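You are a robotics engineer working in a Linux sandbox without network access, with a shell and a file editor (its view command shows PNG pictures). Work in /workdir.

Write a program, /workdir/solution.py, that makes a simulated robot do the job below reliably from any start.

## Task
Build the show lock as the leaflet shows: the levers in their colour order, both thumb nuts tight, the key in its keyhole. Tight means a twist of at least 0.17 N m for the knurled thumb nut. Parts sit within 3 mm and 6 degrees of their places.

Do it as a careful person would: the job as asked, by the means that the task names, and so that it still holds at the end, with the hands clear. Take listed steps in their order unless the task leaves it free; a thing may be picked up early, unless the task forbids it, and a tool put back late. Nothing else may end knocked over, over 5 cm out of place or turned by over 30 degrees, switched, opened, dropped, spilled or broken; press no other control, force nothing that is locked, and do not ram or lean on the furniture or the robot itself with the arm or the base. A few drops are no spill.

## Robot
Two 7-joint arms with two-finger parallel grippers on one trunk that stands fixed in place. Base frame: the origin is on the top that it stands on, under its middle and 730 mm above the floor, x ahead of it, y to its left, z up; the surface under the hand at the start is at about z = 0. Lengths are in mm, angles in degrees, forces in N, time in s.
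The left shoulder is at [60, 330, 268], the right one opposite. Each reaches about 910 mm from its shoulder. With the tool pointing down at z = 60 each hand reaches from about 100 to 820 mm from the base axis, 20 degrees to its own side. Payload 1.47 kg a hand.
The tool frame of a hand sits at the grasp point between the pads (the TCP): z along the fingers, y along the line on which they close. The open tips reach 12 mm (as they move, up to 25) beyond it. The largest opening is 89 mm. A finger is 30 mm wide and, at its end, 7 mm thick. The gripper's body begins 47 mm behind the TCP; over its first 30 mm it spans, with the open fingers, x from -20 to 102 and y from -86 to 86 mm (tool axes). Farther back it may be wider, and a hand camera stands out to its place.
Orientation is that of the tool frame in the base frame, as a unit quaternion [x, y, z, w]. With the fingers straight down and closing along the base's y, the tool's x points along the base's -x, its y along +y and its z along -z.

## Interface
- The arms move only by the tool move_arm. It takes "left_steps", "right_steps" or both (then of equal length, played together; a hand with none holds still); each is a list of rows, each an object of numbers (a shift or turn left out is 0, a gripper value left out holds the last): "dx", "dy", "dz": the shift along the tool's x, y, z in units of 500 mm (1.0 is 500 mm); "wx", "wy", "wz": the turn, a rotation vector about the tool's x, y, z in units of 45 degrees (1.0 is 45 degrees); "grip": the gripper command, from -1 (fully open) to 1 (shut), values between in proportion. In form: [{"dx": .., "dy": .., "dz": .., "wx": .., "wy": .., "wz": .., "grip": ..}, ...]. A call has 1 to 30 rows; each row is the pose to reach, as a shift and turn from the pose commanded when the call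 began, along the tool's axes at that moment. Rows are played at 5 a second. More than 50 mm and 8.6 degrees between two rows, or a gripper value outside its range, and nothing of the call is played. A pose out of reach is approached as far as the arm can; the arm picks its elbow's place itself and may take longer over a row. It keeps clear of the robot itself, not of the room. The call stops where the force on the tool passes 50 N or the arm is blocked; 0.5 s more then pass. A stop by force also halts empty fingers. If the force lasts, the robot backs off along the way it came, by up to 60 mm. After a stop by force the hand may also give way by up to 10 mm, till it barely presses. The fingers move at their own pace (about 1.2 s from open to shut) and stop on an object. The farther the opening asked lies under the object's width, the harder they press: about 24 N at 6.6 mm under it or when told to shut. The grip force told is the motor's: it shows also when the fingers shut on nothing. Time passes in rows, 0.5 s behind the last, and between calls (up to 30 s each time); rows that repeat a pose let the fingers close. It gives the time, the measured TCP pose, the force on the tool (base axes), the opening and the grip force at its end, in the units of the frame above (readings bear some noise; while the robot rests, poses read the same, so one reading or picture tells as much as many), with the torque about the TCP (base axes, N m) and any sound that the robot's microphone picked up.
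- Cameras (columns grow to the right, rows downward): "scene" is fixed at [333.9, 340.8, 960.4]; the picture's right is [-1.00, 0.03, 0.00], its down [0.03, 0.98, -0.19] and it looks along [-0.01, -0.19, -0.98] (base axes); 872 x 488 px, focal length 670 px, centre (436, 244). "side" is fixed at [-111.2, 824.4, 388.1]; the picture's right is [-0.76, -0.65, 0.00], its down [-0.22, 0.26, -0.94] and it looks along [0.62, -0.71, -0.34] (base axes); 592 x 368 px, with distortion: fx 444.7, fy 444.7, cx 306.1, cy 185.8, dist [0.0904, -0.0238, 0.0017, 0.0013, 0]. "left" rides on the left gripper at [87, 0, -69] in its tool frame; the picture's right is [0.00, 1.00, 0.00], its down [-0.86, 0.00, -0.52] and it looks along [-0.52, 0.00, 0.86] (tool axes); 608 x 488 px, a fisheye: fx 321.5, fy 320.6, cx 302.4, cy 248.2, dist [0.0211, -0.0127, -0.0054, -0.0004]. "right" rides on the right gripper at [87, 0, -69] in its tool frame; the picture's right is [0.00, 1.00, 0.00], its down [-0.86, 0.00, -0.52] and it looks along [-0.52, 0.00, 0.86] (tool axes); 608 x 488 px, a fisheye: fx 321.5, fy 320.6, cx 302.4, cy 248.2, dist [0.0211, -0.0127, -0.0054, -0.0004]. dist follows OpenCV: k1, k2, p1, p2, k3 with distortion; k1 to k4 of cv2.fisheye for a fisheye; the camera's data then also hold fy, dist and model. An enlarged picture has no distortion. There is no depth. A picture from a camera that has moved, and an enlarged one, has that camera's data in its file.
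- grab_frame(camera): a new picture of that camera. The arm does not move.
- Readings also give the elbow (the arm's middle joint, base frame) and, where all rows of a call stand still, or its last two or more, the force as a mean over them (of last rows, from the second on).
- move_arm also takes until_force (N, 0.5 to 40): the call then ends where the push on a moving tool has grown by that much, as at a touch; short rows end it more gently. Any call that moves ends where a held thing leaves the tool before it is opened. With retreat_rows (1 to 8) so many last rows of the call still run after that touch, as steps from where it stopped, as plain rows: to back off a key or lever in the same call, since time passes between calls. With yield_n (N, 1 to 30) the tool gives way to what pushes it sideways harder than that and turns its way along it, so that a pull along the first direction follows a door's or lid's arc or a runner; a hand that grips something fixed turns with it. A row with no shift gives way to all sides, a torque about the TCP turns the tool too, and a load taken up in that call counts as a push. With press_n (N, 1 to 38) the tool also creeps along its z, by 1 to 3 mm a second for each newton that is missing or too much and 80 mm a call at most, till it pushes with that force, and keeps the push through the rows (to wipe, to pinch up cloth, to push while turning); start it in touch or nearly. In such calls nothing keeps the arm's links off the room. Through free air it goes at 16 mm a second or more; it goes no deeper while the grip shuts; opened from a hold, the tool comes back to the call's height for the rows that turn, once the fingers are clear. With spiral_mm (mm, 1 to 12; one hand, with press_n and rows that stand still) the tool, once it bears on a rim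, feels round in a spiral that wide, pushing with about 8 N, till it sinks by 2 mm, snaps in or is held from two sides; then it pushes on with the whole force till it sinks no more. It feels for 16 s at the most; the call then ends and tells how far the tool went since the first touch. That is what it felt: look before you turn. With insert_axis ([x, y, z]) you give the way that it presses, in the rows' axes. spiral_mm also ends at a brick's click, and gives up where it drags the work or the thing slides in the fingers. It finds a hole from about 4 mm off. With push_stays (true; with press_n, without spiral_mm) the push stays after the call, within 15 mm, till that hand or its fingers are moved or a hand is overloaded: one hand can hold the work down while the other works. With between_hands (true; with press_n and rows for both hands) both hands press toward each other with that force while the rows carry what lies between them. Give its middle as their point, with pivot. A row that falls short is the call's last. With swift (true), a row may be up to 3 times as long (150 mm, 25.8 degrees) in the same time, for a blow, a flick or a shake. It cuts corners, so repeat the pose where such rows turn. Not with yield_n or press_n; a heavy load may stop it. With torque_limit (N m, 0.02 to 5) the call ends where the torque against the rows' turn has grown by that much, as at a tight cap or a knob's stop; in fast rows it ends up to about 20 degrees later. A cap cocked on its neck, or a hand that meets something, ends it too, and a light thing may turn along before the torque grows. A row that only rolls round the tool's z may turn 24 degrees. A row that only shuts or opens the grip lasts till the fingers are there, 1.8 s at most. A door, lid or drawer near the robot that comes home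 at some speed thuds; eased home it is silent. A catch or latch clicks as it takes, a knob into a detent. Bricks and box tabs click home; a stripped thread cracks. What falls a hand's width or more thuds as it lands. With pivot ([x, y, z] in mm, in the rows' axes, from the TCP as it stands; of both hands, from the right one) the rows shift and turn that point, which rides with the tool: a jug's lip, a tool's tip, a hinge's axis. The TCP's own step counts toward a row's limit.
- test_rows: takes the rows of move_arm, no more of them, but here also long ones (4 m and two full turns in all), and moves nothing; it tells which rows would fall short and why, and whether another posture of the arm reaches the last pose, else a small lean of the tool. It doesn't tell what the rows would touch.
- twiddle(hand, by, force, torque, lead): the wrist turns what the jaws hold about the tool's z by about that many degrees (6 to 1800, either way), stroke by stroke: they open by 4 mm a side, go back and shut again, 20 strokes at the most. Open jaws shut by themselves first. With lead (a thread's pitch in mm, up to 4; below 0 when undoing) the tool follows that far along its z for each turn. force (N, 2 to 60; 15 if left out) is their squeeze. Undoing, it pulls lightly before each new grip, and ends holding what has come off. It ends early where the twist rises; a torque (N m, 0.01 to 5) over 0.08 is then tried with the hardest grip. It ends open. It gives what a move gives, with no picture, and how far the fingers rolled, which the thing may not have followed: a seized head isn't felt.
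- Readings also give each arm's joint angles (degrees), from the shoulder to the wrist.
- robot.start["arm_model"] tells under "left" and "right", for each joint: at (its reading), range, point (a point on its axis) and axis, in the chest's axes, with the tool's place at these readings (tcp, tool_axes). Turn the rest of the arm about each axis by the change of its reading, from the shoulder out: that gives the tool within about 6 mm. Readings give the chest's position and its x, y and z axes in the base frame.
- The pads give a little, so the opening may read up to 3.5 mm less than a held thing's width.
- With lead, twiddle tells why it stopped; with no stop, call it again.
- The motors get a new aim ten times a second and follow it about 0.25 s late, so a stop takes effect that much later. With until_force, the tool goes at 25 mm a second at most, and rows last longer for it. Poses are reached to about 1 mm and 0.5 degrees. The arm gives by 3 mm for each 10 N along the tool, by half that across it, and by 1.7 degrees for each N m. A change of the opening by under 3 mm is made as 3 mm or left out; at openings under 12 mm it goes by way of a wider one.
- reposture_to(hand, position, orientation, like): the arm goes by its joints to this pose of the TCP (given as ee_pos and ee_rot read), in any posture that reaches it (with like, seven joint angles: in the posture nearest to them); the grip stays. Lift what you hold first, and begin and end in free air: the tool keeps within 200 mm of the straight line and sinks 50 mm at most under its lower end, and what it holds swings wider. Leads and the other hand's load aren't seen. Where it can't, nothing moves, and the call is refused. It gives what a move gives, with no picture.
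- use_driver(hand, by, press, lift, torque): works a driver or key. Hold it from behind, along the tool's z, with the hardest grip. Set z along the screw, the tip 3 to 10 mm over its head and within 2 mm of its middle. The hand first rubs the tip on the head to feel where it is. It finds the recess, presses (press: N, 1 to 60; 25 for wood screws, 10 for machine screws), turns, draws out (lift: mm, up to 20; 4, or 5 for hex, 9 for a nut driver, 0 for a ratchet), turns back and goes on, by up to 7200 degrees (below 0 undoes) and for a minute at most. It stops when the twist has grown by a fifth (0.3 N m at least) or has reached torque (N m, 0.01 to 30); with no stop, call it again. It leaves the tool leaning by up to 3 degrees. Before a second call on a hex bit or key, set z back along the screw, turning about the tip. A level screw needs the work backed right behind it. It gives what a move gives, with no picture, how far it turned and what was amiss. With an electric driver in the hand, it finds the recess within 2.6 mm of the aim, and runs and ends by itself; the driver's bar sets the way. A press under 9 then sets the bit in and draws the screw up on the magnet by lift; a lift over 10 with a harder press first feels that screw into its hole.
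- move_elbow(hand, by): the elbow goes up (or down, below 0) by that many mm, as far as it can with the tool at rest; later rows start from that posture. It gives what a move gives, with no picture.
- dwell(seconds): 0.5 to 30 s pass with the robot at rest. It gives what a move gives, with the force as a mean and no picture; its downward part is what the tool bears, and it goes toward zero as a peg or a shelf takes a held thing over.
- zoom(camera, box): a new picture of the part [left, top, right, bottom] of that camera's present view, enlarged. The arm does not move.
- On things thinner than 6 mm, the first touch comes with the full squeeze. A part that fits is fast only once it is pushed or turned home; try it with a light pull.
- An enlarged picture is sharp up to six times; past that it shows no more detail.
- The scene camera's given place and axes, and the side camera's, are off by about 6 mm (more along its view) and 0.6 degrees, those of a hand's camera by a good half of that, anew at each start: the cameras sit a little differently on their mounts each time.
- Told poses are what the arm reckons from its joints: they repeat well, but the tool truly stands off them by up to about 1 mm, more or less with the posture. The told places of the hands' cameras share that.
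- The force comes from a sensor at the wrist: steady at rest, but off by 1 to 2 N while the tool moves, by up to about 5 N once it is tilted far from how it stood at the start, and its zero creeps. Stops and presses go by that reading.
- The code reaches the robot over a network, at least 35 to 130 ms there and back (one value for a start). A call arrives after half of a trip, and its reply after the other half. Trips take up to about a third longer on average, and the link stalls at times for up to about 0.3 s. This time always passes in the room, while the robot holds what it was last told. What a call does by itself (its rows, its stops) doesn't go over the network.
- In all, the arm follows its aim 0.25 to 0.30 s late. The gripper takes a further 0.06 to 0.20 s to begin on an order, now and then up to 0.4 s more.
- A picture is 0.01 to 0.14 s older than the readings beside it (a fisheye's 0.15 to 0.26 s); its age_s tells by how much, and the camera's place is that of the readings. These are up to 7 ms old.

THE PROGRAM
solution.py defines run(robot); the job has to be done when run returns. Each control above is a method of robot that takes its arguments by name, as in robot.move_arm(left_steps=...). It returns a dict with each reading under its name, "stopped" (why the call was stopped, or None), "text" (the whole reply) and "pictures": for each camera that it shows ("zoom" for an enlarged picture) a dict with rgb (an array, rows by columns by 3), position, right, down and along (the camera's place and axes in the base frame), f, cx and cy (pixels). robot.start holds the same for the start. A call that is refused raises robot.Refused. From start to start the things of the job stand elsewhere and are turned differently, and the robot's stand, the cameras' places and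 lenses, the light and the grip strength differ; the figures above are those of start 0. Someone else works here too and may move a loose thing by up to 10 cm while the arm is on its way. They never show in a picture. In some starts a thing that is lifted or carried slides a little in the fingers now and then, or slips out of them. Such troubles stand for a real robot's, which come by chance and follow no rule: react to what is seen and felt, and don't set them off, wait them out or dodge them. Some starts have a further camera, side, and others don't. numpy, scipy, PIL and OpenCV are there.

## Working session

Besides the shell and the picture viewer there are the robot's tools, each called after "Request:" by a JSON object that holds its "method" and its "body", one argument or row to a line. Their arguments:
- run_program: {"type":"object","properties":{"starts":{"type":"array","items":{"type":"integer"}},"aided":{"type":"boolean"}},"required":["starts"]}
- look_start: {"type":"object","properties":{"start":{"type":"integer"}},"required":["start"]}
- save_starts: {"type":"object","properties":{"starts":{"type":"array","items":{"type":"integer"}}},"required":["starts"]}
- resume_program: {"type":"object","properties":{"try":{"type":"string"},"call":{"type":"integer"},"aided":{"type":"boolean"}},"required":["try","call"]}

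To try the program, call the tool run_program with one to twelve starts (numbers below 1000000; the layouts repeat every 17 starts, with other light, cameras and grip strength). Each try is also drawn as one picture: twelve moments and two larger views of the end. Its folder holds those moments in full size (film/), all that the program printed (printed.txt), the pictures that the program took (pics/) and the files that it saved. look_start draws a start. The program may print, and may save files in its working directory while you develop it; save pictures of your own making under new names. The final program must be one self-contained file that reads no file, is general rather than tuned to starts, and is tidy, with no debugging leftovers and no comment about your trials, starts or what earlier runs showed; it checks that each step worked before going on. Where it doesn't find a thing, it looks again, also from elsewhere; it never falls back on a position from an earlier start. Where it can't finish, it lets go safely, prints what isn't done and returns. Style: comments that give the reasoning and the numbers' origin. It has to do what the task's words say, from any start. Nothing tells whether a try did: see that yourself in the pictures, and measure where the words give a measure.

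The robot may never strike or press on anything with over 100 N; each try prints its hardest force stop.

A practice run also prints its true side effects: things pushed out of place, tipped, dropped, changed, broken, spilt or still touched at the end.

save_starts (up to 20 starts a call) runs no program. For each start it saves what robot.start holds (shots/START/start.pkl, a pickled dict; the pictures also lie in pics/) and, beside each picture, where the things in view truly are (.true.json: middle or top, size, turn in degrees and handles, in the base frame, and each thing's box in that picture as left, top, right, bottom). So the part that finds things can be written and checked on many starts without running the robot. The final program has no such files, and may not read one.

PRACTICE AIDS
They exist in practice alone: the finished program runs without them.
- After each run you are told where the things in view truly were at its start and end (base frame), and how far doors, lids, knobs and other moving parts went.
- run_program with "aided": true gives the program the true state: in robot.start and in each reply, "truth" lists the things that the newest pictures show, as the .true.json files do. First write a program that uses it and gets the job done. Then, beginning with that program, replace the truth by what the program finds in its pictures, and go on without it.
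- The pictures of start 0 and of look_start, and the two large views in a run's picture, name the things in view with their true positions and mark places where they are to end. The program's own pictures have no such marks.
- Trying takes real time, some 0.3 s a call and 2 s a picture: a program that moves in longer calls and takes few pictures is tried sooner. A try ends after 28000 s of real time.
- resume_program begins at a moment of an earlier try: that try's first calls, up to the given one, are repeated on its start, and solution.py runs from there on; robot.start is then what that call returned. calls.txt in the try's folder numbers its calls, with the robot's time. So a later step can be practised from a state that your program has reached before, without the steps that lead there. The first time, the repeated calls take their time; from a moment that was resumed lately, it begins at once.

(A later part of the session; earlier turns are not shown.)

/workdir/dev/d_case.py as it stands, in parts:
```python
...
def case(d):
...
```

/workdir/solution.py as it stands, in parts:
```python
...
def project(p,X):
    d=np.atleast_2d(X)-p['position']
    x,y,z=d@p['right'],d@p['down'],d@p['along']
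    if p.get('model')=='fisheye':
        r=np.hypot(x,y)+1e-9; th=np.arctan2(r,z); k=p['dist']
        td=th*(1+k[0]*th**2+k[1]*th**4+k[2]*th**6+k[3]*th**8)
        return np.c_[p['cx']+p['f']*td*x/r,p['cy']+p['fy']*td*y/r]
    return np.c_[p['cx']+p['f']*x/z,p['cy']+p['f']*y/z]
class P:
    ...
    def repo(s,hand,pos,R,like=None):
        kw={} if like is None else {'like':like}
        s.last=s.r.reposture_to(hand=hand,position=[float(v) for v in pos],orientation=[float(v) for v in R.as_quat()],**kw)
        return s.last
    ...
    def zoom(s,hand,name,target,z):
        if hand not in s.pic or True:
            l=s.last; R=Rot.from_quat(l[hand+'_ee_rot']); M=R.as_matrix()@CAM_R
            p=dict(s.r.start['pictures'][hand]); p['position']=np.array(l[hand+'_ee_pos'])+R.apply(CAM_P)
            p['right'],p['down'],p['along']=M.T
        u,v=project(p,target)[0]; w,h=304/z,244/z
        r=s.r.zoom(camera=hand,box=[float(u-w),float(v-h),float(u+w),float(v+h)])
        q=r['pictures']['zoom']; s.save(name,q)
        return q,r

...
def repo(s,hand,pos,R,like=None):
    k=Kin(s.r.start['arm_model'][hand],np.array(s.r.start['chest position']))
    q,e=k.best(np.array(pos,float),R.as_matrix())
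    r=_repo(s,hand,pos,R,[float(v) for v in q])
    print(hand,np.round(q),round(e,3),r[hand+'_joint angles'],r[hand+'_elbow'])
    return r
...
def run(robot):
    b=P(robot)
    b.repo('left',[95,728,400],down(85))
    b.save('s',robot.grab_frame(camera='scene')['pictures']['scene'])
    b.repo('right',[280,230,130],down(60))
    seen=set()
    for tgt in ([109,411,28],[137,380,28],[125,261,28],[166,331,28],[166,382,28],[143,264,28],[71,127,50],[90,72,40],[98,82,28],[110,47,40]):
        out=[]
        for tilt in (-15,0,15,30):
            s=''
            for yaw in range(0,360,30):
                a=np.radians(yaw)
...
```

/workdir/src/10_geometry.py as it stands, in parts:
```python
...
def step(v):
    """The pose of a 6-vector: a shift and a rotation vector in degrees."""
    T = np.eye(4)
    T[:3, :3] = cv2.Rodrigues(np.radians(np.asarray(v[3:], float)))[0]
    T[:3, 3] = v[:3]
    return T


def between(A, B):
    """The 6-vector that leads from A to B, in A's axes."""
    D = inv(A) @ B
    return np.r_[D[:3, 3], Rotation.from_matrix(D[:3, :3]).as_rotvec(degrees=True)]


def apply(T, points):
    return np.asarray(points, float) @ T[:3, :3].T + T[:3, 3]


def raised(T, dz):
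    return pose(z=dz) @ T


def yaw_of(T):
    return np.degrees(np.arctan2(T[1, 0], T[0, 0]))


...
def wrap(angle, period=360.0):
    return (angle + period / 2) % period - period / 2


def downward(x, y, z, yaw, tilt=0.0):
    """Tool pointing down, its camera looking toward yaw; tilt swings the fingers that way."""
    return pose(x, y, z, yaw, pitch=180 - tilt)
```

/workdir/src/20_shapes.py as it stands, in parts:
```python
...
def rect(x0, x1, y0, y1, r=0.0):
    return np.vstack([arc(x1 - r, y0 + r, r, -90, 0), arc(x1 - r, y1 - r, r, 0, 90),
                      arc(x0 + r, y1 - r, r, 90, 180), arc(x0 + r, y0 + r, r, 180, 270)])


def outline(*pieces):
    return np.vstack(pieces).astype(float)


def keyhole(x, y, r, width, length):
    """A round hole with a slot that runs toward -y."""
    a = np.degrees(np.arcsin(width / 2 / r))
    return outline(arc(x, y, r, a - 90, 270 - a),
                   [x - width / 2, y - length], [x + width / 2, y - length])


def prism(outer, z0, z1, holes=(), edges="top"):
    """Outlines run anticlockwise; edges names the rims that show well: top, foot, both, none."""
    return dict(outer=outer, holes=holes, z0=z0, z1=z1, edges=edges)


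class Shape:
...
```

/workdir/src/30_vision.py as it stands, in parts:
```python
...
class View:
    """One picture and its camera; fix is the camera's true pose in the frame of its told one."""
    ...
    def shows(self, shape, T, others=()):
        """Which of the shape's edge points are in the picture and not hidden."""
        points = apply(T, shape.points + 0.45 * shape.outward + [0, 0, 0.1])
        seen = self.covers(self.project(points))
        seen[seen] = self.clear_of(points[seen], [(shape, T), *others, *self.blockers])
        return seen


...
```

View /workdir/m.png

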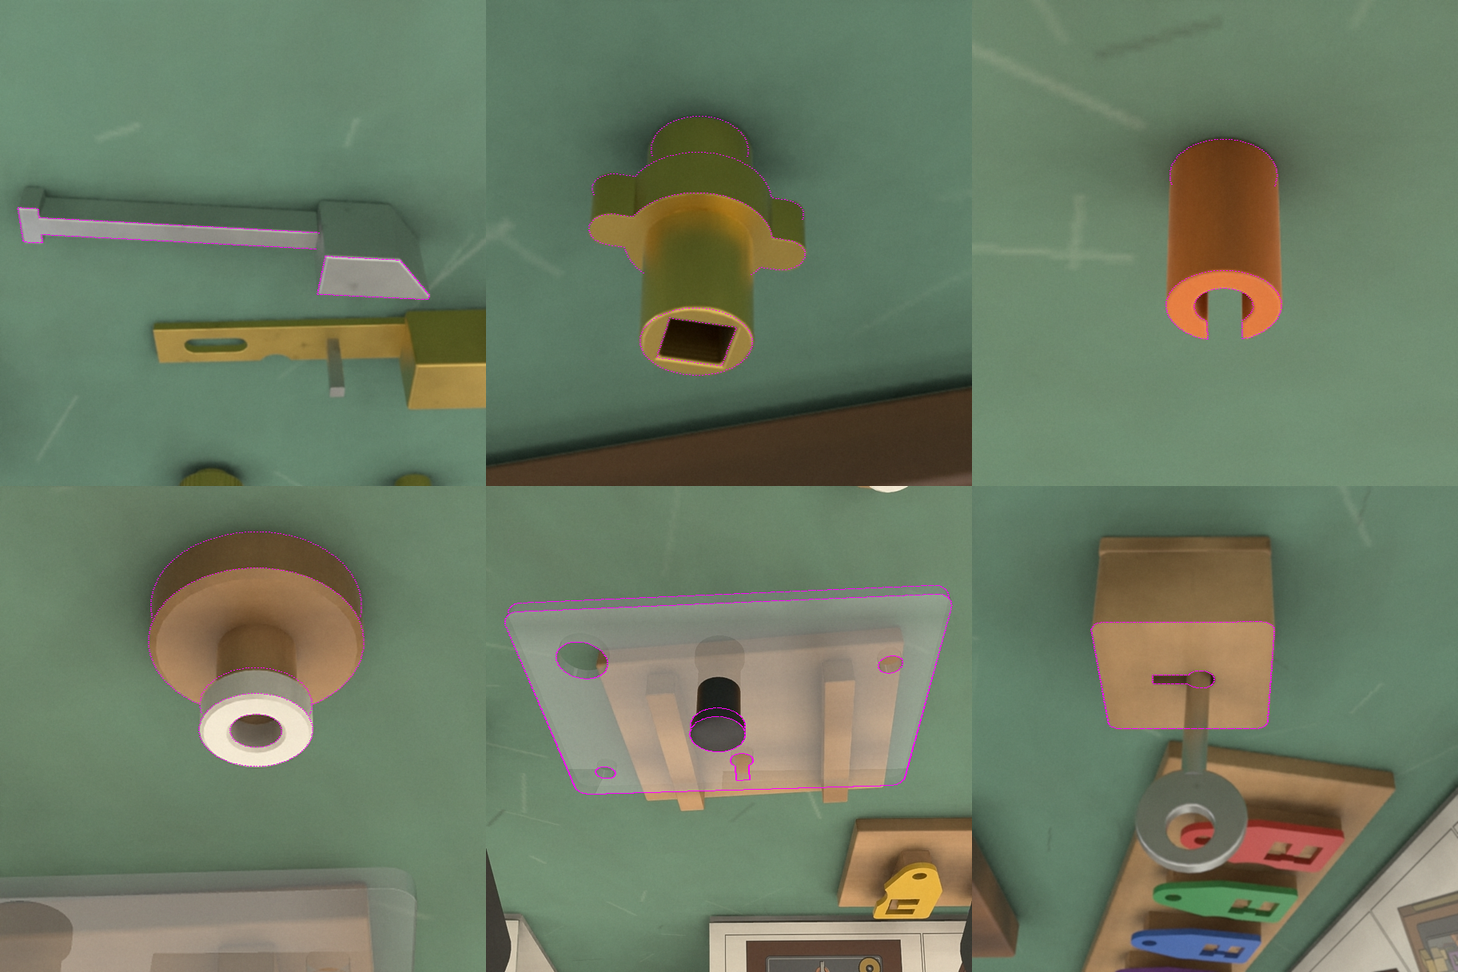

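```bash
cd /workdir; cat > src/00_head.py <<'E'
"""Builds the show lock as its leaflet shows.

The hand cameras do all the seeing. Each thing has an edge model; colour says where to look,
and fitting the model to an enlarged picture says exactly where it is. The cameras are first
calibrated on the lock case. Before a part goes in, the part in the fingers and the case are
measured from the same spot, so that slips and the arm's own errors cancel. Every step is
checked by touch and by sight before the next begins.

Sizes were measured on close pictures of the parts, seats on the leaflet's view from above.
"""
from collections import namedtuple
from dataclasses import dataclass, field

import cv2
import numpy as np
from numpy.linalg import inv
from scipy.optimize import least_squares
from scipy.spatial.transform import Rotation


class Trouble(Exception):
    """A step did not work out; it may be worth another attempt."""


E
cat > src/25_parts.py <<'E'
# ---------------------------------------------------------------------------------------
# The lock. The case's frame: middle of its board on the table, x toward the notched wall
# ---------------------------------------------------------------------------------------

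FLOOR, RIM, STUD_TOP = 22.7, 46.7, 62.0
PIVOT, FOLLOWER_SEAT, KEYWAY = (-22, 2), (-45, 26), (2, -27)
STUDS = (-50, -32), (50, 19.5)


def case_shape():
    wall = outline([64, -9.6], [61.1, -9.6], arc(58.7, -40.7, 2.4, 0, -90),
                   arc(-58.7, -40.7, 2.4, -90, -180), arc(-58.7, 40.7, 2.4, 180, 90),
                   arc(58.7, 40.7, 2.4, 90, 0), arc(58.7, 40.7, 5.3, 0, 90),
                   arc(-58.7, 40.7, 5.3, 90, 180), arc(-58.7, -40.7, 5.3, 180, 270),
                   arc(58.7, -40.7, 5.3, 270, 360))
    fittings = [prism(arc(*FOLLOWER_SEAT, 9.6), FLOOR, 26.2, [arc(*FOLLOWER_SEAT, 7.8)]),
                prism(outline(arc(*KEYWAY, 10.4, -72, 252), arc(*KEYWAY, 8.1, 247, -67)),
                      FLOOR, 26.7),
                prism(arc(*PIVOT, 3), FLOOR, 44, edges="none"),
                prism(arc(*PIVOT, 1.85), FLOOR, 46.5)]
    fittings += [prism(arc(4, y, 1.15), FLOOR, 32.9) for y in (27.4, 38.6)]
    for stud in STUDS:
        fittings += [prism(arc(*stud, 4.7), FLOOR, 46.9),
                     prism(arc(*stud, 3), FLOOR, STUD_TOP - 1.5, edges="none"),
                     prism(arc(*stud, 2), FLOOR, STUD_TOP)]
    return Shape(prism(rect(-84.75, 84.75, -61.75, 61.75), 0, 19.05),
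                 prism(rect(-64, 64, -46, 46, 5.3), 19.05, FLOOR, edges="foot"),
                 prism(wall, FLOOR, RIM), prism(rect(61.1, 64, 13.6, 25.3), FLOOR, RIM),
                 *fittings, spacing=1.5)


CASE = case_shape()
LATCH = Shape(prism(outline([-51, -5.8], [-46.2, -5.8], [-46.2, -2.85], [23.1, -2.85],
                            [23.1, 2.85], [-46.2, 2.85], [-46.2, 5.8], [-51, 5.8]), 0, 8),
              prism(outline([23.1, -6.7], [51, -6.7], [51, -5.1], [41, 6.7], [23.1, 6.7]), 0, 20),
              spacing=0.7)
BOLT = Shape(prism(outline([-56, -8], arc(-20, -10, 5, 156, 24), [18.5, -8], [18.5, 8], [-56, 8]),
                   0, 3.55, [rect(-47.5, -28.5, -3.5, 3.5, 3.49)]),
             prism(rect(18.5, 56, -10.8, 10.8), 0, 20.55, edges="both"),
             prism(rect(-5, -0.9, -2.35, 2.35), 0, 21.5), spacing=0.8)
FOLLOWER = Shape(prism(arc(0, 0, 6.6), 0, 9.3, edges="foot"),
                 prism(outline(arc(0, 0, 9.5, -71.3, 71.3), arc(0, 11, 3.05, 0, 180),
                               arc(0, 0, 9.5, 108.7, 251.3), arc(0, -11, 3.05, 180, 360)),
                       9.3, 16.2, edges="both"),
                 prism(arc(0, 0, 6.8), 16.2, 32, [rect(-4.05, 4.05, -4.05, 4.05)]), spacing=0.5)
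SLEEVE = Shape(prism(outline(arc(0, 0, 7.5, -72.1, 252.1), arc(0, 0, 3.82, 233, -53)), 0, 23,
                     edges="both"), spacing=0.4)
LEVER = Shape(prism(outline(arc(-21, 0, 8.47, 110, 250), [-4.5, -15], arc(25.9, -11.9, 3.1, -90, 0),
                            arc(25.9, 11.9, 3.1, 0, 90), [-4.5, 15]), 0, 3,
                    [arc(-21, 0, 3.48), rect(4.5, 11.45, -9.15, 5.65),
                     rect(16.5, 23.45, -9.15, 5.65)]), spacing=0.7)
COLLAR = Shape(prism(arc(0, 0, 7.5), 0, 4.6, [arc(0, 0, 3.45)], edges="both"), spacing=0.4)
COVER = Shape(prism(rect(-64, 64, -46, 46, 5.15), 0, 3.95,
                    [arc(*FOLLOWER_SEAT, 7.8), keyhole(*KEYWAY, 4.2, 5.1, 12.55),
                     *(arc(*stud, 3.72) for stud in STUDS)], edges="both"),
              prism(arc(-4, 10, 7), 3.95, 18.6, edges="none"),
              prism(arc(-4, 10, 8.47), 18.6, 22.05, edges="both"))
NUT = Shape(prism(arc(0, 0, 7), 0, 4, [arc(0, 0, 3)], edges="none"),
            prism(arc(0, 0, 11.5), 4, 13, [arc(0, 0, 3.3)]), spacing=0.5)
BLOCK = Shape(prism(rect(-22, 22, -22, 22, 3.2), 0, 30, [keyhole(0, 3.85, 3.6, 3.65, 12.35)]),
              spacing=0.8)


E
cat > src/40_arm.py <<'E'
# ---------------------------------------------------------------------------------------
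# An arm with its gripper and camera
# ---------------------------------------------------------------------------------------

OPEN = 88.7


def tip_reach(gap):
    """How far the finger tips reach beyond the TCP (felt on the table at these openings)."""
    return np.interp(gap, [0, 13, 22, 31, 40, 53, 67, OPEN],
                     [24.8, 25.5, 25.4, 25.0, 24.4, 22.8, 19.8, 12.0])


def finger_shape(gap):
    """Both fingers in the tool's frame: a plate, and a narrower backing that ends short of it."""
    tip, y = tip_reach(gap), gap / 2
    return Shape(*(prism(rect(-half, half, *sorted((side * near, side * far))), tip - 60, end,
                         edges="none")
                   for side in (1, -1)
                   for half, near, far, end in ((15.5, y + 0.3, y + 7.5, tip + 0.5),
                                                (8.5, y + 7, y + 14, tip - 6))))


def hand_points(gap):
    """Points on the hand's outside, in the tool's frame, for keeping it clear of things."""
    tip, y = tip_reach(gap), gap / 2
    half = [(x, y + out, tip - up) for x in (-15, -7, 0, 7, 15) for out in (0, 7) for up in (0, 15)]
    half += [(x, y + 13, tip - 7) for x in (-8, 0, 8)]
    half += [(x, y + out, tip - up) for x in (-14, 14) for out, up in ((0, 39), (14, 40))]
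    half += [(0, y + 30, tip - 55), (0, y + 47, tip - 66)]
    half += [(x, b, z) for b in (0, 25, 48) for x, z in ((-20, -47), (24, -47))]
    half += [(x, b, z) for b in (0, 22) for x, z in ((-56, -76), (-56, -116), (68, -72),
                                                     (87, -57), (105, -66), (105, -100))]
    half += [(45 * np.cos(a), 45 * np.sin(a), z) for a in np.linspace(0, np.pi, 5)
             for z in (-130, -190)]
    return np.vstack([half, np.multiply(half, [1, -1, 1])])


def eased(length, stride):
    """Shares of a way, row by row: speeding up and slowing down, no row longer than stride."""
    n = int(1.5 * length / stride) + 2
    u = np.arange(1, n + 1) / n
    return u * u * (3 - 2 * u)


class Arm:
    def __init__(self, robot, side, readings):
        self.robot, self.side, self.readings = robot, side, readings
        self.sign = 1 if side == "left" else -1
        self.shoulder = np.add(robot.start["arm_model"][side]["point"][0],
                               robot.start["chest position"])
        self.lens = robot.start["pictures"][side]
        self.mount = inv(self.pose) @ View(self.lens).told
        self.fix = np.eye(4)

    # --- readings

    def call(self, name, **arguments):
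        reply = getattr(self.robot, name)(**arguments)
        self.readings.update({k: v for k, v in reply.items() if k.startswith(("left_", "right_"))})
        return reply

    @property
    def pose(self):
        T = np.eye(4)
        T[:3, :3] = Rotation.from_quat(self.readings[self.side + "_ee_rot"]).as_matrix()
        T[:3, 3] = self.readings[self.side + "_ee_pos"]
        return T

    @property
    def gap(self):
        return self.readings[self.side + "_finger_gap"]

    # --- plain moves

    def rows(self, poses):
        rows, start, last = [], self.pose, np.zeros(3)
        for T in poses:
            v = between(start, T)
            other_way = v[3:] * (1 - 360 / (np.linalg.norm(v[3:]) + 1e-9))
            last = min(v[3:], other_way, key=lambda w: np.linalg.norm(w - last))
            rows.append(dict(zip(("dx", "dy", "dz", "wx", "wy", "wz"),
                                 np.r_[v[:3] / 500, last / 45].tolist())))
        return {self.side + "_steps": rows}

    def play(self, poses, **options):
        """Runs through the poses; returns why it was stopped, if it was."""
        for i in range(0, len(poses), 30):
            stopped = self.call("move_arm", **self.rows(poses[i:i + 30]), **options)["stopped"]
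            if stopped:
                return stopped
        return None

    def line(self, target, stride=30.0, start=None):
        start = self.pose if start is None else start
        v = between(start, target)
        length = max(np.linalg.norm(v[:3]), np.linalg.norm(v[3:]) * stride / 6)
        return [start @ step(v * s) for s in eased(length, stride)]

    def move(self, target, stride=30.0):
        stopped = self.play(self.line(target, stride) + [target] * 2)
        if stopped:
            raise Trouble(f"the {self.side} arm was stopped: {stopped}")

    def move_exactly(self, target):
        """A move ends up to 1 mm off; the readings are finer, so what is left is made up."""
        for _ in range(4):
            self.move(target, 12)
            miss = np.abs(between(self.pose, target))
            if miss[:3].max() < 0.16 and miss[3:].max() < 0.2:
                return

    def feel(self, target, force=4.0, stride=2.0):
        """Goes straight to the target but stops at a touch; returns the way that is left."""
        start = self.pose
        v = between(start, target)
        n = int(np.linalg.norm(v[:3]) / stride) + 1
        self.play([start @ step(v * k / n) for k in range(1, n + 1)] + [target], until_force=force)
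        return between(self.pose, target)[:3] @ v[:3] / (np.linalg.norm(v[:3]) + 1e-9)

    def set_gap(self, gap):
        grip = float(np.clip(1 - 2 * gap / OPEN, -1, 1))
        self.call("move_arm", **{self.side + "_steps": [{"grip": grip}] * 2})

    # --- longer ways

    def polar(self, T):
        """Bearing and distance from the shoulder, the wrist's twist, and the rest of the turn."""
        dx, dy = T[:2, 3] - self.shoulder[:2]
        bearing, yaw = np.degrees(np.arctan2(dy, dx)), yaw_of(T) + 180
        lean = between(downward(*T[:3, 3], yaw), T)[3:]
        return np.r_[bearing, np.hypot(dx, dy), wrap(yaw - bearing - 180), lean]

    def from_polar(self, p, z):
        a = np.radians(p[0])
        x, y = self.shoulder[:2] + p[1] * np.array([np.cos(a), np.sin(a)])
        return downward(x, y, z, p[2] + p[0] + 180) @ step(np.r_[0, 0, 0, p[3:]])

    @property
    def twist(self):
        """The twist as the last joint has it: it cannot pass through half a turn."""
        joint = self.sign * self.readings[self.side + "_joint angles"][6]
        return joint + wrap(self.polar(self.pose)[2] - joint)

    def sweep(self, start, goal, twist0, twist1):
        """A level way round the shoulder, which keeps the hand off the arm's own foot."""
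        a, b = self.polar(start), self.polar(goal)
        a[2], b[2] = twist0, twist1
        d = b - a
        turn = np.linalg.norm(np.r_[d[0] + d[2], d[3:]]) + np.linalg.norm(d[3:]) / 2
        length = max(np.hypot(np.radians(d[0]) * max(a[1], b[1]), d[1]), turn * 40 / 7.5)
        return [self.from_polar(a + d * s, 0) for s in eased(length, 40)]

    def reaches(self, poses):
        keep = np.unique(np.linspace(0, len(poses) - 1, 30).round().astype(int))
        try:
            reply = self.robot.test_rows(**self.rows([poses[i] for i in keep]))
        except self.robot.Refused:
            return False
        return "every row is in reach" in reply["text"]

    def reposture(self, target):
        """Goes by the joints to an upright, elbow-up posture."""
        p = self.polar(target)
        like = [-self.sign * p[0], -15, 0, 120, 0, 70, self.sign * p[2]]
        self.call("reposture_to", hand=self.side, position=target[:3, 3].tolist(),
                  orientation=Rotation.from_matrix(target[:3, :3]).as_quat().tolist(),
                  like=[float(v) for v in like])

    # --- seeing

    def rest(self):
        """A picture is up to 0.26 s older than its pose, so the arm has to stand still first."""
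        self.call("dwell", seconds=0.5)

    def view(self, picture):
        return View(picture, self.fix, [(finger_shape(self.gap), self.pose)])

    def look(self):
        return self.view(self.call("grab_frame", camera=self.side)["pictures"][self.side])

    def look_closely(self, points):
        """An enlarged picture that just holds the points."""
        lens = View(self.lens)
        lens.pose = self.pose @ self.mount @ self.fix
        height, width = lens.image.shape[:2]
        uv = np.clip(lens.project(points), 0, [width, height])
        half = np.clip(np.ptp(uv, axis=0).max() / 2 + 3, width / 12, height / 2)
        middle = np.clip((uv.min(0) + uv.max(0)) / 2, half, [width - half, height - half])
        box = np.r_[middle - half, middle + half].tolist()
        return self.view(self.call("zoom", camera=self.side, box=box)["pictures"]["zoom"])


E
cat > dev/gather.py <<'E'
import pickle
def goto(arm,T):
    a=arm.twist; b=arm.polar(T)[2]
    for tw in sorted([b,b-360,b+360],key=lambda t:abs(t-a)):
        if abs(tw)>215: continue
        z0,z1=arm.pose[2,3],T[2,3]
        P=arm.sweep(arm.pose,T,a,tw); P=[raised(p,z0+(z1-z0)*s) for p,s in zip(P,np.linspace(0,1,len(P)))]
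        if arm.reaches(P):
            st=arm.play(P+[T]*2); print(arm.side,np.round(T[:3,3]),len(P),round(tw),st,arm.readings[arm.side+'_joint angles'],np.round(between(arm.pose,T),1)); return True
        print(' no',round(tw),arm.robot.test_rows(**arm.rows(P[-1:]))['text'][:200])
    return False
def run(robot):
    rd=dict(robot.start); L,R=Arm(robot,'left',rd),Arm(robot,'right',rd); out={'truth':{},'sur':[],'cal':[]}
    for t in robot.start['truth']: out['truth'][(t['name'],tuple(t['centre']))]=t
    park={'left':downward(260,660,330,0),'right':downward(420,-480,330,30)}
    goto(R,park['right'])
    c=[t for t in robot.start['truth'] if t['name']=='show lock case'][0]; C=pose(*c['centre'][:2],0,c['yaw']); out['case']=C
    for arm,spots in ((L,[(330,420),(500,380),(500,150),(280,170)]),(R,[(280,-70),(490,-70)])):
        for x,y in spots:
            az=np.degrees(np.arctan2(y-arm.shoulder[1],x-60))
            T=downward(0,0,0,0,-25); T=pose(*(np.array([x,y,380])-(T@arm.mount)[:3,3]))@T
            if goto(arm,T):
                arm.rest(); v=arm.look(); out['sur'].append((arm.side,v.picture,arm.pose))
                for t in robot.grab_frame(camera='scene')['truth'] if False else []: pass
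        az=arm.polar(C)[0]
        for tw,tilt in ((150,-28),(100,0),(0,0),(-100,0),(-150,-28)):
            T=downward(0,0,0,az+180+tw,tilt); cam=T@arm.mount
            T=pose(*(apply(C,[0,0,30])-cam[:3,2]*215-cam[:3,3]))@T
            if goto(arm,T):
                arm.rest(); v=arm.look_closely(apply(C,CASE.corners*[1.1,1.1,1])); out['cal'].append((arm.side,v.picture,arm.pose))
        goto(arm,raised(arm.pose,150))
        goto(arm,park[arm.side])
    pickle.dump(out,open('g.pkl','wb'))
E
cat src/00_head.py src/10*.py src/20*.py src/25*.py src/30*.py src/40*.py dev/gather.py > solution.py
```

```text
(no output)
```

Request:
{"method": "run_program", "body": {
  "starts": [1,6,9,15],
  "aided": true
}}

```text
start 1: the program crashed; ended at 60 s after 42 calls; force stops 0; side effects: none; picture: runs/007_start1/film.png
truly, at the start (base frame, mm): show lock case middle [277.0, 305.0, 31.0], turned 165.0 degrees; lock bolt middle [345.0, 472.0, 10.0], turned 1.0 degrees; red lock lever middle [473.0, 362.0, 20.0], turned -7.0 degrees; blue lock lever middle [461.0, 259.0, 20.0], turned -7.0 degrees; gold lock lever middle [449.0, 155.0, 20.0], turned -7.0 degrees; green lock lever middle [467.0, 310.0, 20.0], turned -7.0 degrees; purple lock lever middle [455.0, 207.0, 20.0], turned -7.0 degrees; pivot collar middle [175.0, 168.0, 21.0], turned -77.0 degrees; latch bar middle [233.0, 413.0, 10.0], turned 0.0 degrees; handle follower middle [109.0, 139.0, 16.0], turned -165.0 degrees; keyway sleeve middle [245.0, -12.0, 12.0], turned 129.0 degrees; clear lock cover middle [403.0, 64.0, 22.0], turned 84.0 degrees; show lock key middle [455.0, 454.0, 45.0], turned -82.0 degrees; knurled thumb nut middle [109.0, 411.0, 7.0], turned 8.0 degrees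; knurled thumb nut middle [410.0, 528.0, 7.0], turned -134.0 degrees; key block middle [452.0, 453.0, 15.0], turned -82.0 degrees
truly, at the end (base frame, mm): show lock case middle [277.0, 305.0, 31.0], turned 165.0 degrees; lock bolt middle [345.0, 472.0, 10.0], turned 1.0 degrees; red lock lever middle [473.0, 362.0, 20.0], turned -7.0 degrees; blue lock lever middle [461.0, 259.0, 20.0], turned -7.0 degrees; gold lock lever middle [449.0, 155.0, 20.0], turned -7.0 degrees; green lock lever middle [467.0, 310.0, 20.0], turned -7.0 degrees; purple lock lever middle [455.0, 207.0, 20.0], turned -7.0 degrees; pivot collar middle [175.0, 168.0, 21.0], turned -77.0 degrees; latch bar middle [233.0, 413.0, 10.0], turned 0.0 degrees; handle follower middle [109.0, 139.0, 16.0], turned -165.0 degrees; keyway sleeve middle [245.0, -12.0, 12.0], turned 129.0 degrees; clear lock cover middle [403.0, 64.0, 22.0], turned 84.0 degrees; show lock key middle [455.0, 454.0, 45.0], turned -82.0 degrees; knurled thumb nut middle [109.0, 411.0, 7.0], turned 8.0 degrees; knurled thumb nut middle [410.0, 528.0, 7.0], turned -134.0 degrees; lever rack middle [462.0, 259.0, 9.0], turned -97.0 degrees
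right [ 420. -480.  330.] 68 -127 None [5.0, -19.0, -23.2, 117.6, -7.3, 80.1, 134.2] [-0.1  0.   0.2  0.2  0.1 -0.1]
left [380. 420. 281.] 9 164 None [-40.3, -8.3, 26.6, 114.9, -2.6, 96.7, 165.6] [ 0.1 -0.2  0.1  0.2  0.   0.2]
left [550. 380. 281.] 8 174 None [-5.9, 26.5, 1.7, 71.4, -2.5, 107.2, 175.6] [-0.7  1.1 -0.2 -0.2 -0.2 -0. ]
left [550. 150. 281.] 10 200 None [50.5, 50.5, -71.3, 58.2, 45.4, 122.0, 175.6] [-0.4 -0.3 -0.   0.1  0.   0.1]
left [330. 170. 281.] 10 211 None [109.6, 54.4, -116.5, 116.1, 38.9, 117.7, 161.0] [ 0.6 -1.2 -0.6  0.1  0.   0.1]
left [303. 285. 143.] 9 154 None [118.4, 55.1, -107.0, 143.7, 31.6, 85.8, 123.2] [ 0.7  0.2 -0.1  0.2  0.2 -0.2]
left [275. 329. 145.] 16 94 None [145.7, 60.4, -144.4, 168.9, 32.7, 69.7, 66.0] [-0.2 -0.  -0.7 -0.1  0.1  0.1]
left [301. 302. 145.] 22 0 None [148.7, 52.4, -141.5, 164.7, 33.0, 64.9, -27.3] [-0.5 -0.3  0.3  0.   0.1  0. ]
left [270. 282. 145.] 22 -94 None [153.1, 64.1, -139.8, 168.5, 37.5, 73.0, -125.8] [-0.4 -0.2 -0.8 -0.1 -0.1  0.1]
left [307. 318. 143.] 16 -154 None [138.3, 17.2, -144.5, 145.1, 16.6, 77.6, -174.2] [-0.2 -0.3  0.3 -0.1 -0.1 -0. ]
Traceback (most recent call last):
  File "solution.py", line 630, in run
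    goto(arm,raised(arm.pose,150))
    ~~~~^^^^^^^^^^^^^^^^^^^^^^^^^^
  File "solution.py", line 608, in goto
    st=arm.play(P+[T]*2); print(arm.side,np.round(T[:3,3]),len(P),round(tw),st,arm.readings[arm.side+'_joint angles'],np.round(between(arm.pose,T),1)); return True
  File "solution.py", line 495, in play
    stopped = self.call("move_arm", **self.rows(poses[i:i + 30]), **options)["stopped"]
              ~~~~~~~~~^^^^^^^^^^^^^^^^^^^^^^^^^^^^^^^^^^^^^^^^^^^^^^^^^^^^^
  File "solution.py", line 465, in call
    reply = getattr(self.robot, name)(**arguments)
Refused: row 2 steps farther than a row can; nothing moved

start 6: the program crashed; ended at 61 s after 42 calls; force stops 0; side effects: none; picture: runs/007_start6/film.png
truly, at the start (base frame, mm): show lock case middle [318.0, 158.0, 31.0], turned -93.0 degrees; lock bolt middle [172.0, 254.0, 10.0], turned 13.0 degrees; red lock lever middle [478.0, 265.0, 20.0], turned 0.0 degrees; blue lock lever middle [478.0, 161.0, 20.0], turned 0.0 degrees; gold lock lever middle [478.0, 57.0, 20.0], turned 0.0 degrees; green lock lever middle [478.0, 213.0, 20.0], turned 0.0 degrees; purple lock lever middle [478.0, 109.0, 20.0], turned 0.0 degrees; pivot collar middle [173.0, 117.0, 21.0], turned -117.0 degrees; latch bar middle [199.0, 317.0, 10.0], turned -12.0 degrees; handle follower middle [135.0, 64.0, 16.0], turned 31.0 degrees; keyway sleeve middle [243.0, 35.0, 12.0], turned -38.0 degrees; clear lock cover middle [426.0, -65.0, 25.0], turned -168.0 degrees; show lock key middle [472.0, 392.0, 45.0], turned -86.0 degrees; knurled thumb nut middle [352.0, 340.0, 7.0], turned -103.0 degrees; knurled thumb nut middle [413.0, 359.0, 7.0], turned -90.0 degrees; key block middle [469.0, 392.0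, 15.0], turned -86.0 degrees
truly, at the end (base frame, mm): show lock case middle [318.0, 158.0, 31.0], turned -93.0 degrees; lock bolt middle [172.0, 254.0, 10.0], turned 13.0 degrees; red lock lever middle [478.0, 265.0, 20.0], turned 0.0 degrees; blue lock lever middle [478.0, 161.0, 20.0], turned 0.0 degrees; gold lock lever middle [478.0, 57.0, 20.0], turned 0.0 degrees; green lock lever middle [478.0, 213.0, 20.0], turned 0.0 degrees; purple lock lever middle [478.0, 109.0, 20.0], turned 0.0 degrees; pivot collar middle [173.0, 117.0, 21.0], turned -117.0 degrees; latch bar middle [199.0, 317.0, 10.0], turned -12.0 degrees; handle follower middle [135.0, 64.0, 16.0], turned 31.0 degrees; keyway sleeve middle [243.0, 35.0, 12.0], turned -38.0 degrees; clear lock cover middle [426.0, -65.0, 25.0], turned -168.0 degrees; show lock key middle [472.0, 392.0, 45.0], turned -86.0 degrees; knurled thumb nut middle [352.0, 340.0, 7.0], turned -103.0 degrees; knurled thumb nut middle [413.0, 359.0, 7.0], turned -90.0 degrees; lever rack middle [479.0, 161.0, 9.0], turned -90.0 degrees
right [ 420. -480.  330.] 68 -127 None [-6.8, -17.5, -13.5, 117.6, -3.9, 79.8, 130.9] [ 0.   0.6 -0.7  0.4 -0.   0. ]
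left [379. 420. 281.] 9 164 None [-34.7, -8.2, 21.5, 115.1, -3.0, 96.8, 166.2] [-0.   0.   0.5  0.2  0.2  0. ]
left [549. 380. 281.] 8 174 None [-5.9, 26.1, 1.8, 72.0, -2.8, 106.8, 175.7] [-0.3  0.6 -0.5  0.2  0.   0.2]
left [549. 150. 281.] 10 200 None [50.4, 50.2, -71.3, 58.2, 45.8, 122.4, 175.5] [-0.9  0.   1.8 -0.5  0.  -0.2]
left [329. 170. 281.] 10 211 None [109.8, 54.5, -116.7, 116.0, 38.7, 118.0, 160.7] [-0.5 -0.9  0.5  0.2  0.  -0.3]
left [332. 129. 144.] 14 153 None [123.2, 56.0, -94.3, 125.4, 34.5, 88.4, 121.2] [-0.3  0.1 -0.5 -0.2 -0.4  0. ]
left [328. 181. 145.] 16 95 None [151.4, 45.0, -124.2, 153.5, 41.2, 62.7, 62.2] [ 0.3  0.1  0.1  0.2 -0.   0.1]
left [339. 144. 145.] 22 0 None [156.1, 33.9, -123.9, 149.2, 33.7, 56.6, -26.7] [ 0.3  0.1 -0.4  0.   0.1  0.1]
left [301. 140. 145.] 22 -95 None [160.4, 45.1, -124.0, 153.5, 41.4, 62.8, -128.8] [ 0.3  0.3 -0.  -0.3  0.1  0.1]
left [350. 156. 144.] 16 -153 None [145.5, -5.3, -120.1, 127.7, 6.1, 75.9, -160.2] [ 0.3  0.2 -0.   0.  -0.2 -0.1]
Traceback (most recent call last):
  File "solution.py", line 630, in run
    goto(arm,raised(arm.pose,150))
    ~~~~^^^^^^^^^^^^^^^^^^^^^^^^^^
  File "solution.py", line 608, in goto
    st=arm.play(P+[T]*2); print(arm.side,np.round(T[:3,3]),len(P),round(tw),st,arm.readings[arm.side+'_joint angles'],np.round(between(arm.pose,T),1)); return True
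  File "solution.py", line 495, in play
    stopped = self.call("move_arm", **self.rows(poses[i:i + 30]), **options)["stopped"]
              ~~~~~~~~~^^^^^^^^^^^^^^^^^^^^^^^^^^^^^^^^^^^^^^^^^^^^^^^^^^^^^
  File "solution.py", line 465, in call
    reply = getattr(self.robot, name)(**arguments)
Refused: row 2 steps farther than a row can; nothing moved

start 9: the program crashed; ended at 61 s after 42 calls; force stops 0; side effects: none; picture: runs/007_start9/film.png
truly, at the start (base frame, mm): show lock case middle [284.0, 137.0, 31.0], turned -90.0 degrees; lock bolt middle [91.0, 189.0, 10.0], turned 39.0 degrees; red lock lever middle [431.0, 173.0, 20.0], turned 1.0 degrees; blue lock lever middle [433.0, 69.0, 20.0], turned 1.0 degrees; gold lock lever middle [434.0, -35.0, 20.0], turned 1.0 degrees; green lock lever middle [432.0, 121.0, 20.0], turned 1.0 degrees; purple lock lever middle [433.0, 17.0, 20.0], turned 1.0 degrees; pivot collar middle [110.0, 47.0, 21.0], turned -122.0 degrees; latch bar middle [160.0, 300.0, 10.0], turned -115.0 degrees; handle follower middle [162.0, 96.0, 16.0], turned 61.0 degrees; keyway sleeve middle [419.0, -185.0, 12.0], turned -173.0 degrees; clear lock cover middle [284.0, -97.0, 27.0], turned -80.0 degrees; show lock key middle [307.0, 340.0, 45.0], turned -52.0 degrees; knurled thumb nut middle [422.0, 273.0, 7.0], turned 28.0 degrees; knurled thumb nut middle [222.0, 262.0, 7.0], turned -143.0 degrees; show lock leaflet middle [601.0, 124.0, 133.0], turned -91.0 degrees
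truly, at the end (base frame, mm): show lock case middle [284.0, 137.0, 31.0], turned -90.0 degrees; lock bolt middle [91.0, 189.0, 10.0], turned 39.0 degrees; red lock lever middle [431.0, 173.0, 20.0], turned 1.0 degrees; blue lock lever middle [433.0, 69.0, 20.0], turned 1.0 degrees; gold lock lever middle [434.0, -35.0, 20.0], turned 1.0 degrees; green lock lever middle [432.0, 121.0, 20.0], turned 1.0 degrees; purple lock lever middle [433.0, 17.0, 20.0], turned 1.0 degrees; pivot collar middle [110.0, 47.0, 21.0], turned -122.0 degrees; latch bar middle [160.0, 300.0, 10.0], turned -115.0 degrees; handle follower middle [162.0, 96.0, 16.0], turned 61.0 degrees; keyway sleeve middle [419.0, -185.0, 12.0], turned -173.0 degrees; clear lock cover middle [284.0, -97.0, 27.0], turned -80.0 degrees; show lock key middle [307.0, 340.0, 45.0], turned -52.0 degrees; knurled thumb nut middle [422.0, 273.0, 7.0], turned 28.0 degrees; knurled thumb nut middle [222.0, 262.0, 7.0], turned -143.0 degrees; lever rack middle [434.0, 69.0, 9.0], turned -89.0 degrees
right [ 420. -480.  330.] 68 -127 None [-8.1, -17.7, -12.5, 117.9, -3.6, 79.4, 130.4] [ 0.1  0.6 -0.5  0.1  0.1  0.3]
left [379. 420. 281.] 9 164 None [-25.4, -7.9, 12.6, 115.2, -3.7, 96.6, 167.1] [ 0.4 -0.1  0.2 -0.1  0.3  0.1]
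left [549. 380. 281.] 8 174 None [-5.6, 26.1, 1.5, 72.2, -2.8, 106.8, 175.4] [-0.2  1.1 -1.   0.2 -0.2 -0.3]
left [549. 150. 281.] 10 200 stopped in row 4 (left hand): the arm was blocked (hand on something outside); the commanded pose is now the measured one [5.5, 24.2, -11.6, 75.4, 2.3, 106.3, 175.6] [-3.800e+00 -2.109e+02 -3.900e+00 -1.000e-01 -5.000e-01  1.500e+00]
left [329. 170. 281.] 14 211 None [111.0, 53.0, -116.6, 116.4, 38.2, 116.8, 162.4] [-0.4  0.3  0.2  0.1  0.2  0. ]
left [295. 107. 143.] 16 153 None [133.5, 56.4, -96.2, 128.4, 34.6, 87.9, 120.7] [ 0.1  0.3 -0.3 -0.1  0.  -0.1]
left [297. 158. 145.] 16 95 None [159.3, 49.1, -125.1, 155.7, 43.1, 65.1, 60.2] [ 0.  -0.1 -0.2  0.2  0.1  0.1]
left [302. 120. 145.] 22 0 None [160.5, 41.7, -121.8, 150.8, 39.9, 61.5, -31.8] [ 0.1 -0.4  0.4  0.   0.4  0.2]
left [264. 122. 145.] 22 -95 None [163.2, 56.1, -121.1, 155.2, 48.9, 70.6, -135.4] [ 0.5  0.3 -0.3 -0.4  0.2 -0.1]
left [316. 132. 143.] 16 -153 None [135.0, -0.4, -103.6, 130.9, 9.4, 75.8, -163.9] [-0.1  0.4 -0.2  0.2 -0.1 -0.1]
Traceback (most recent call last):
  File "solution.py", line 630, in run
    goto(arm,raised(arm.pose,150))
    ~~~~^^^^^^^^^^^^^^^^^^^^^^^^^^
  File "solution.py", line 608, in goto
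    st=arm.play(P+[T]*2); print(arm.side,np.round(T[:3,3]),len(P),round(tw),st,arm.readings[arm.side+'_joint angles'],np.round(between(arm.pose,T),1)); return True
  File "solution.py", line 495, in play
    stopped = self.call("move_arm", **self.rows(poses[i:i + 30]), **options)["stopped"]
              ~~~~~~~~~^^^^^^^^^^^^^^^^^^^^^^^^^^^^^^^^^^^^^^^^^^^^^^^^^^^^^
  File "solution.py", line 465, in call
    reply = getattr(self.robot, name)(**arguments)
Refused: row 2 steps farther than a row can; nothing moved

start 15: the program crashed; ended at 74 s after 44 calls; force stops 0; side effects: none; picture: runs/007_start15/film.png
truly, at the start (base frame, mm): show lock case middle [264.0, 111.0, 31.0], turned -90.0 degrees; lock bolt middle [355.0, 50.0, 10.0], turned 88.0 degrees; red lock lever middle [428.0, 215.0, 20.0], turned 0.0 degrees; blue lock lever middle [428.0, 111.0, 20.0], turned 0.0 degrees; gold lock lever middle [428.0, 7.0, 20.0], turned 0.0 degrees; green lock lever middle [428.0, 163.0, 20.0], turned 0.0 degrees; purple lock lever middle [428.0, 59.0, 20.0], turned 0.0 degrees; pivot collar middle [90.0, 72.0, 21.0], turned -96.0 degrees; latch bar middle [355.0, 318.0, 10.0], turned -112.0 degrees; handle follower middle [401.0, -110.0, 16.0], turned -88.0 degrees; keyway sleeve middle [433.0, -50.0, 12.0], turned -67.0 degrees; clear lock cover middle [302.0, -116.0, 28.0], turned -83.0 degrees; show lock key middle [427.0, 302.0, 45.0], turned -90.0 degrees; knurled thumb nut middle [238.0, 389.0, 7.0], turned 91.0 degrees; knurled thumb nut middle [155.0, 156.0, 7.0], turned 87.0 degrees; key block middle [424.0, 302.0, 15.0], turned -90.0 degrees
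truly, at the end (base frame, mm): show lock case middle [264.0, 111.0, 31.0], turned -90.0 degrees; lock bolt middle [355.0, 50.0, 10.0], turned 88.0 degrees; red lock lever middle [428.0, 215.0, 20.0], turned 0.0 degrees; blue lock lever middle [428.0, 111.0, 20.0], turned 0.0 degrees; gold lock lever middle [428.0, 7.0, 20.0], turned 0.0 degrees; green lock lever middle [428.0, 163.0, 20.0], turned 0.0 degrees; purple lock lever middle [428.0, 59.0, 20.0], turned 0.0 degrees; pivot collar middle [90.0, 72.0, 21.0], turned -96.0 degrees; latch bar middle [355.0, 318.0, 10.0], turned -112.0 degrees; handle follower middle [401.0, -110.0, 16.0], turned -88.0 degrees; keyway sleeve middle [433.0, -50.0, 12.0], turned -67.0 degrees; clear lock cover middle [302.0, -116.0, 28.0], turned -83.0 degrees; show lock key middle [427.0, 302.0, 45.0], turned -90.0 degrees; knurled thumb nut middle [238.0, 389.0, 7.0], turned 91.0 degrees; knurled thumb nut middle [155.0, 156.0, 7.0], turned 87.0 degrees; lever rack middle [429.0, 111.0, 9.0], turned -90.0 degrees
right [ 420. -480.  330.] 68 -127 None [-19.0, -17.4, -3.0, 117.9, -1.0, 79.4, 128.6] [-0.2  0.2 -0.  -0.1 -0.  -0.3]
left [380. 420. 281.] 9 -196 None [76.6, -36.2, -69.8, 112.9, -27.1, 106.6, -163.5] [0.2 0.  0.6 0.1 0.2 0. ]
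left [550. 380. 281.] 8 -186 None [132.9, -48.0, -103.7, 69.0, -37.6, 117.9, -159.0] [ 0.5 -0.2 -0.6 -0.1  0.   0.1]
left [550. 150. 281.] 10 -160 stopped in row 4 (left hand): the arm was blocked (hand on something outside); the commanded pose is now the measured one [136.5, -48.7, -104.0, 67.6, -37.1, 118.3, -155.7] [   6.4 -202.9    1.9   -0.    -0.3    0.7]
left [330. 170. 281.] 14 -149 None [105.5, -40.4, -63.9, 119.9, -16.0, 97.6, -126.1] [ 0.5  0.4 -0.3  0.2 -0.1  0.2]
left [271.  80. 143.] 17 -207 None [152.5, -38.9, -86.4, 127.3, -38.1, 90.9, -168.1] [-0.2  0.6  1.2 -0.1  0.3  0. ]
left [279. 130. 145.] 67 95 None [42.1, -28.1, 0.5, 157.9, 0.1, 50.5, 95.3] [ 0.4  0.2 -0.  -0.3 -0.2 -0.1]
left [281.  93. 145.] 22 0 None [62.8, -22.8, -15.8, 153.2, -8.3, 49.1, 6.6] [ 0.   0.3 -0.  -0.3 -0.  -0. ]
left [243.  98. 145.] 22 -95 None [81.9, -32.6, -30.9, 157.5, -20.0, 52.9, -79.2] [ 0.6  0.1  0.3 -0.2 -0.3  0.2]
left [295. 102. 143.] 16 -153 None [132.7, -11.1, -92.9, 130.3, 0.4, 74.8, -155.2] [ 0.   0.6 -0.7  0.1  0.  -0.2]
Traceback (most recent call last):
  File "solution.py", line 630, in run
    goto(arm,raised(arm.pose,150))
    ~~~~^^^^^^^^^^^^^^^^^^^^^^^^^^
  File "solution.py", line 608, in goto
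    st=arm.play(P+[T]*2); print(arm.side,np.round(T[:3,3]),len(P),round(tw),st,arm.readings[arm.side+'_joint angles'],np.round(between(arm.pose,T),1)); return True
  File "solution.py", line 495, in play
    stopped = self.call("move_arm", **self.rows(poses[i:i + 30]), **options)["stopped"]
              ~~~~~~~~~^^^^^^^^^^^^^^^^^^^^^^^^^^^^^^^^^^^^^^^^^^^^^^^^^^^^^
  File "solution.py", line 465, in call
    reply = getattr(self.robot, name)(**arguments)
Refused: row 2 steps farther than a row can; nothing moved
```

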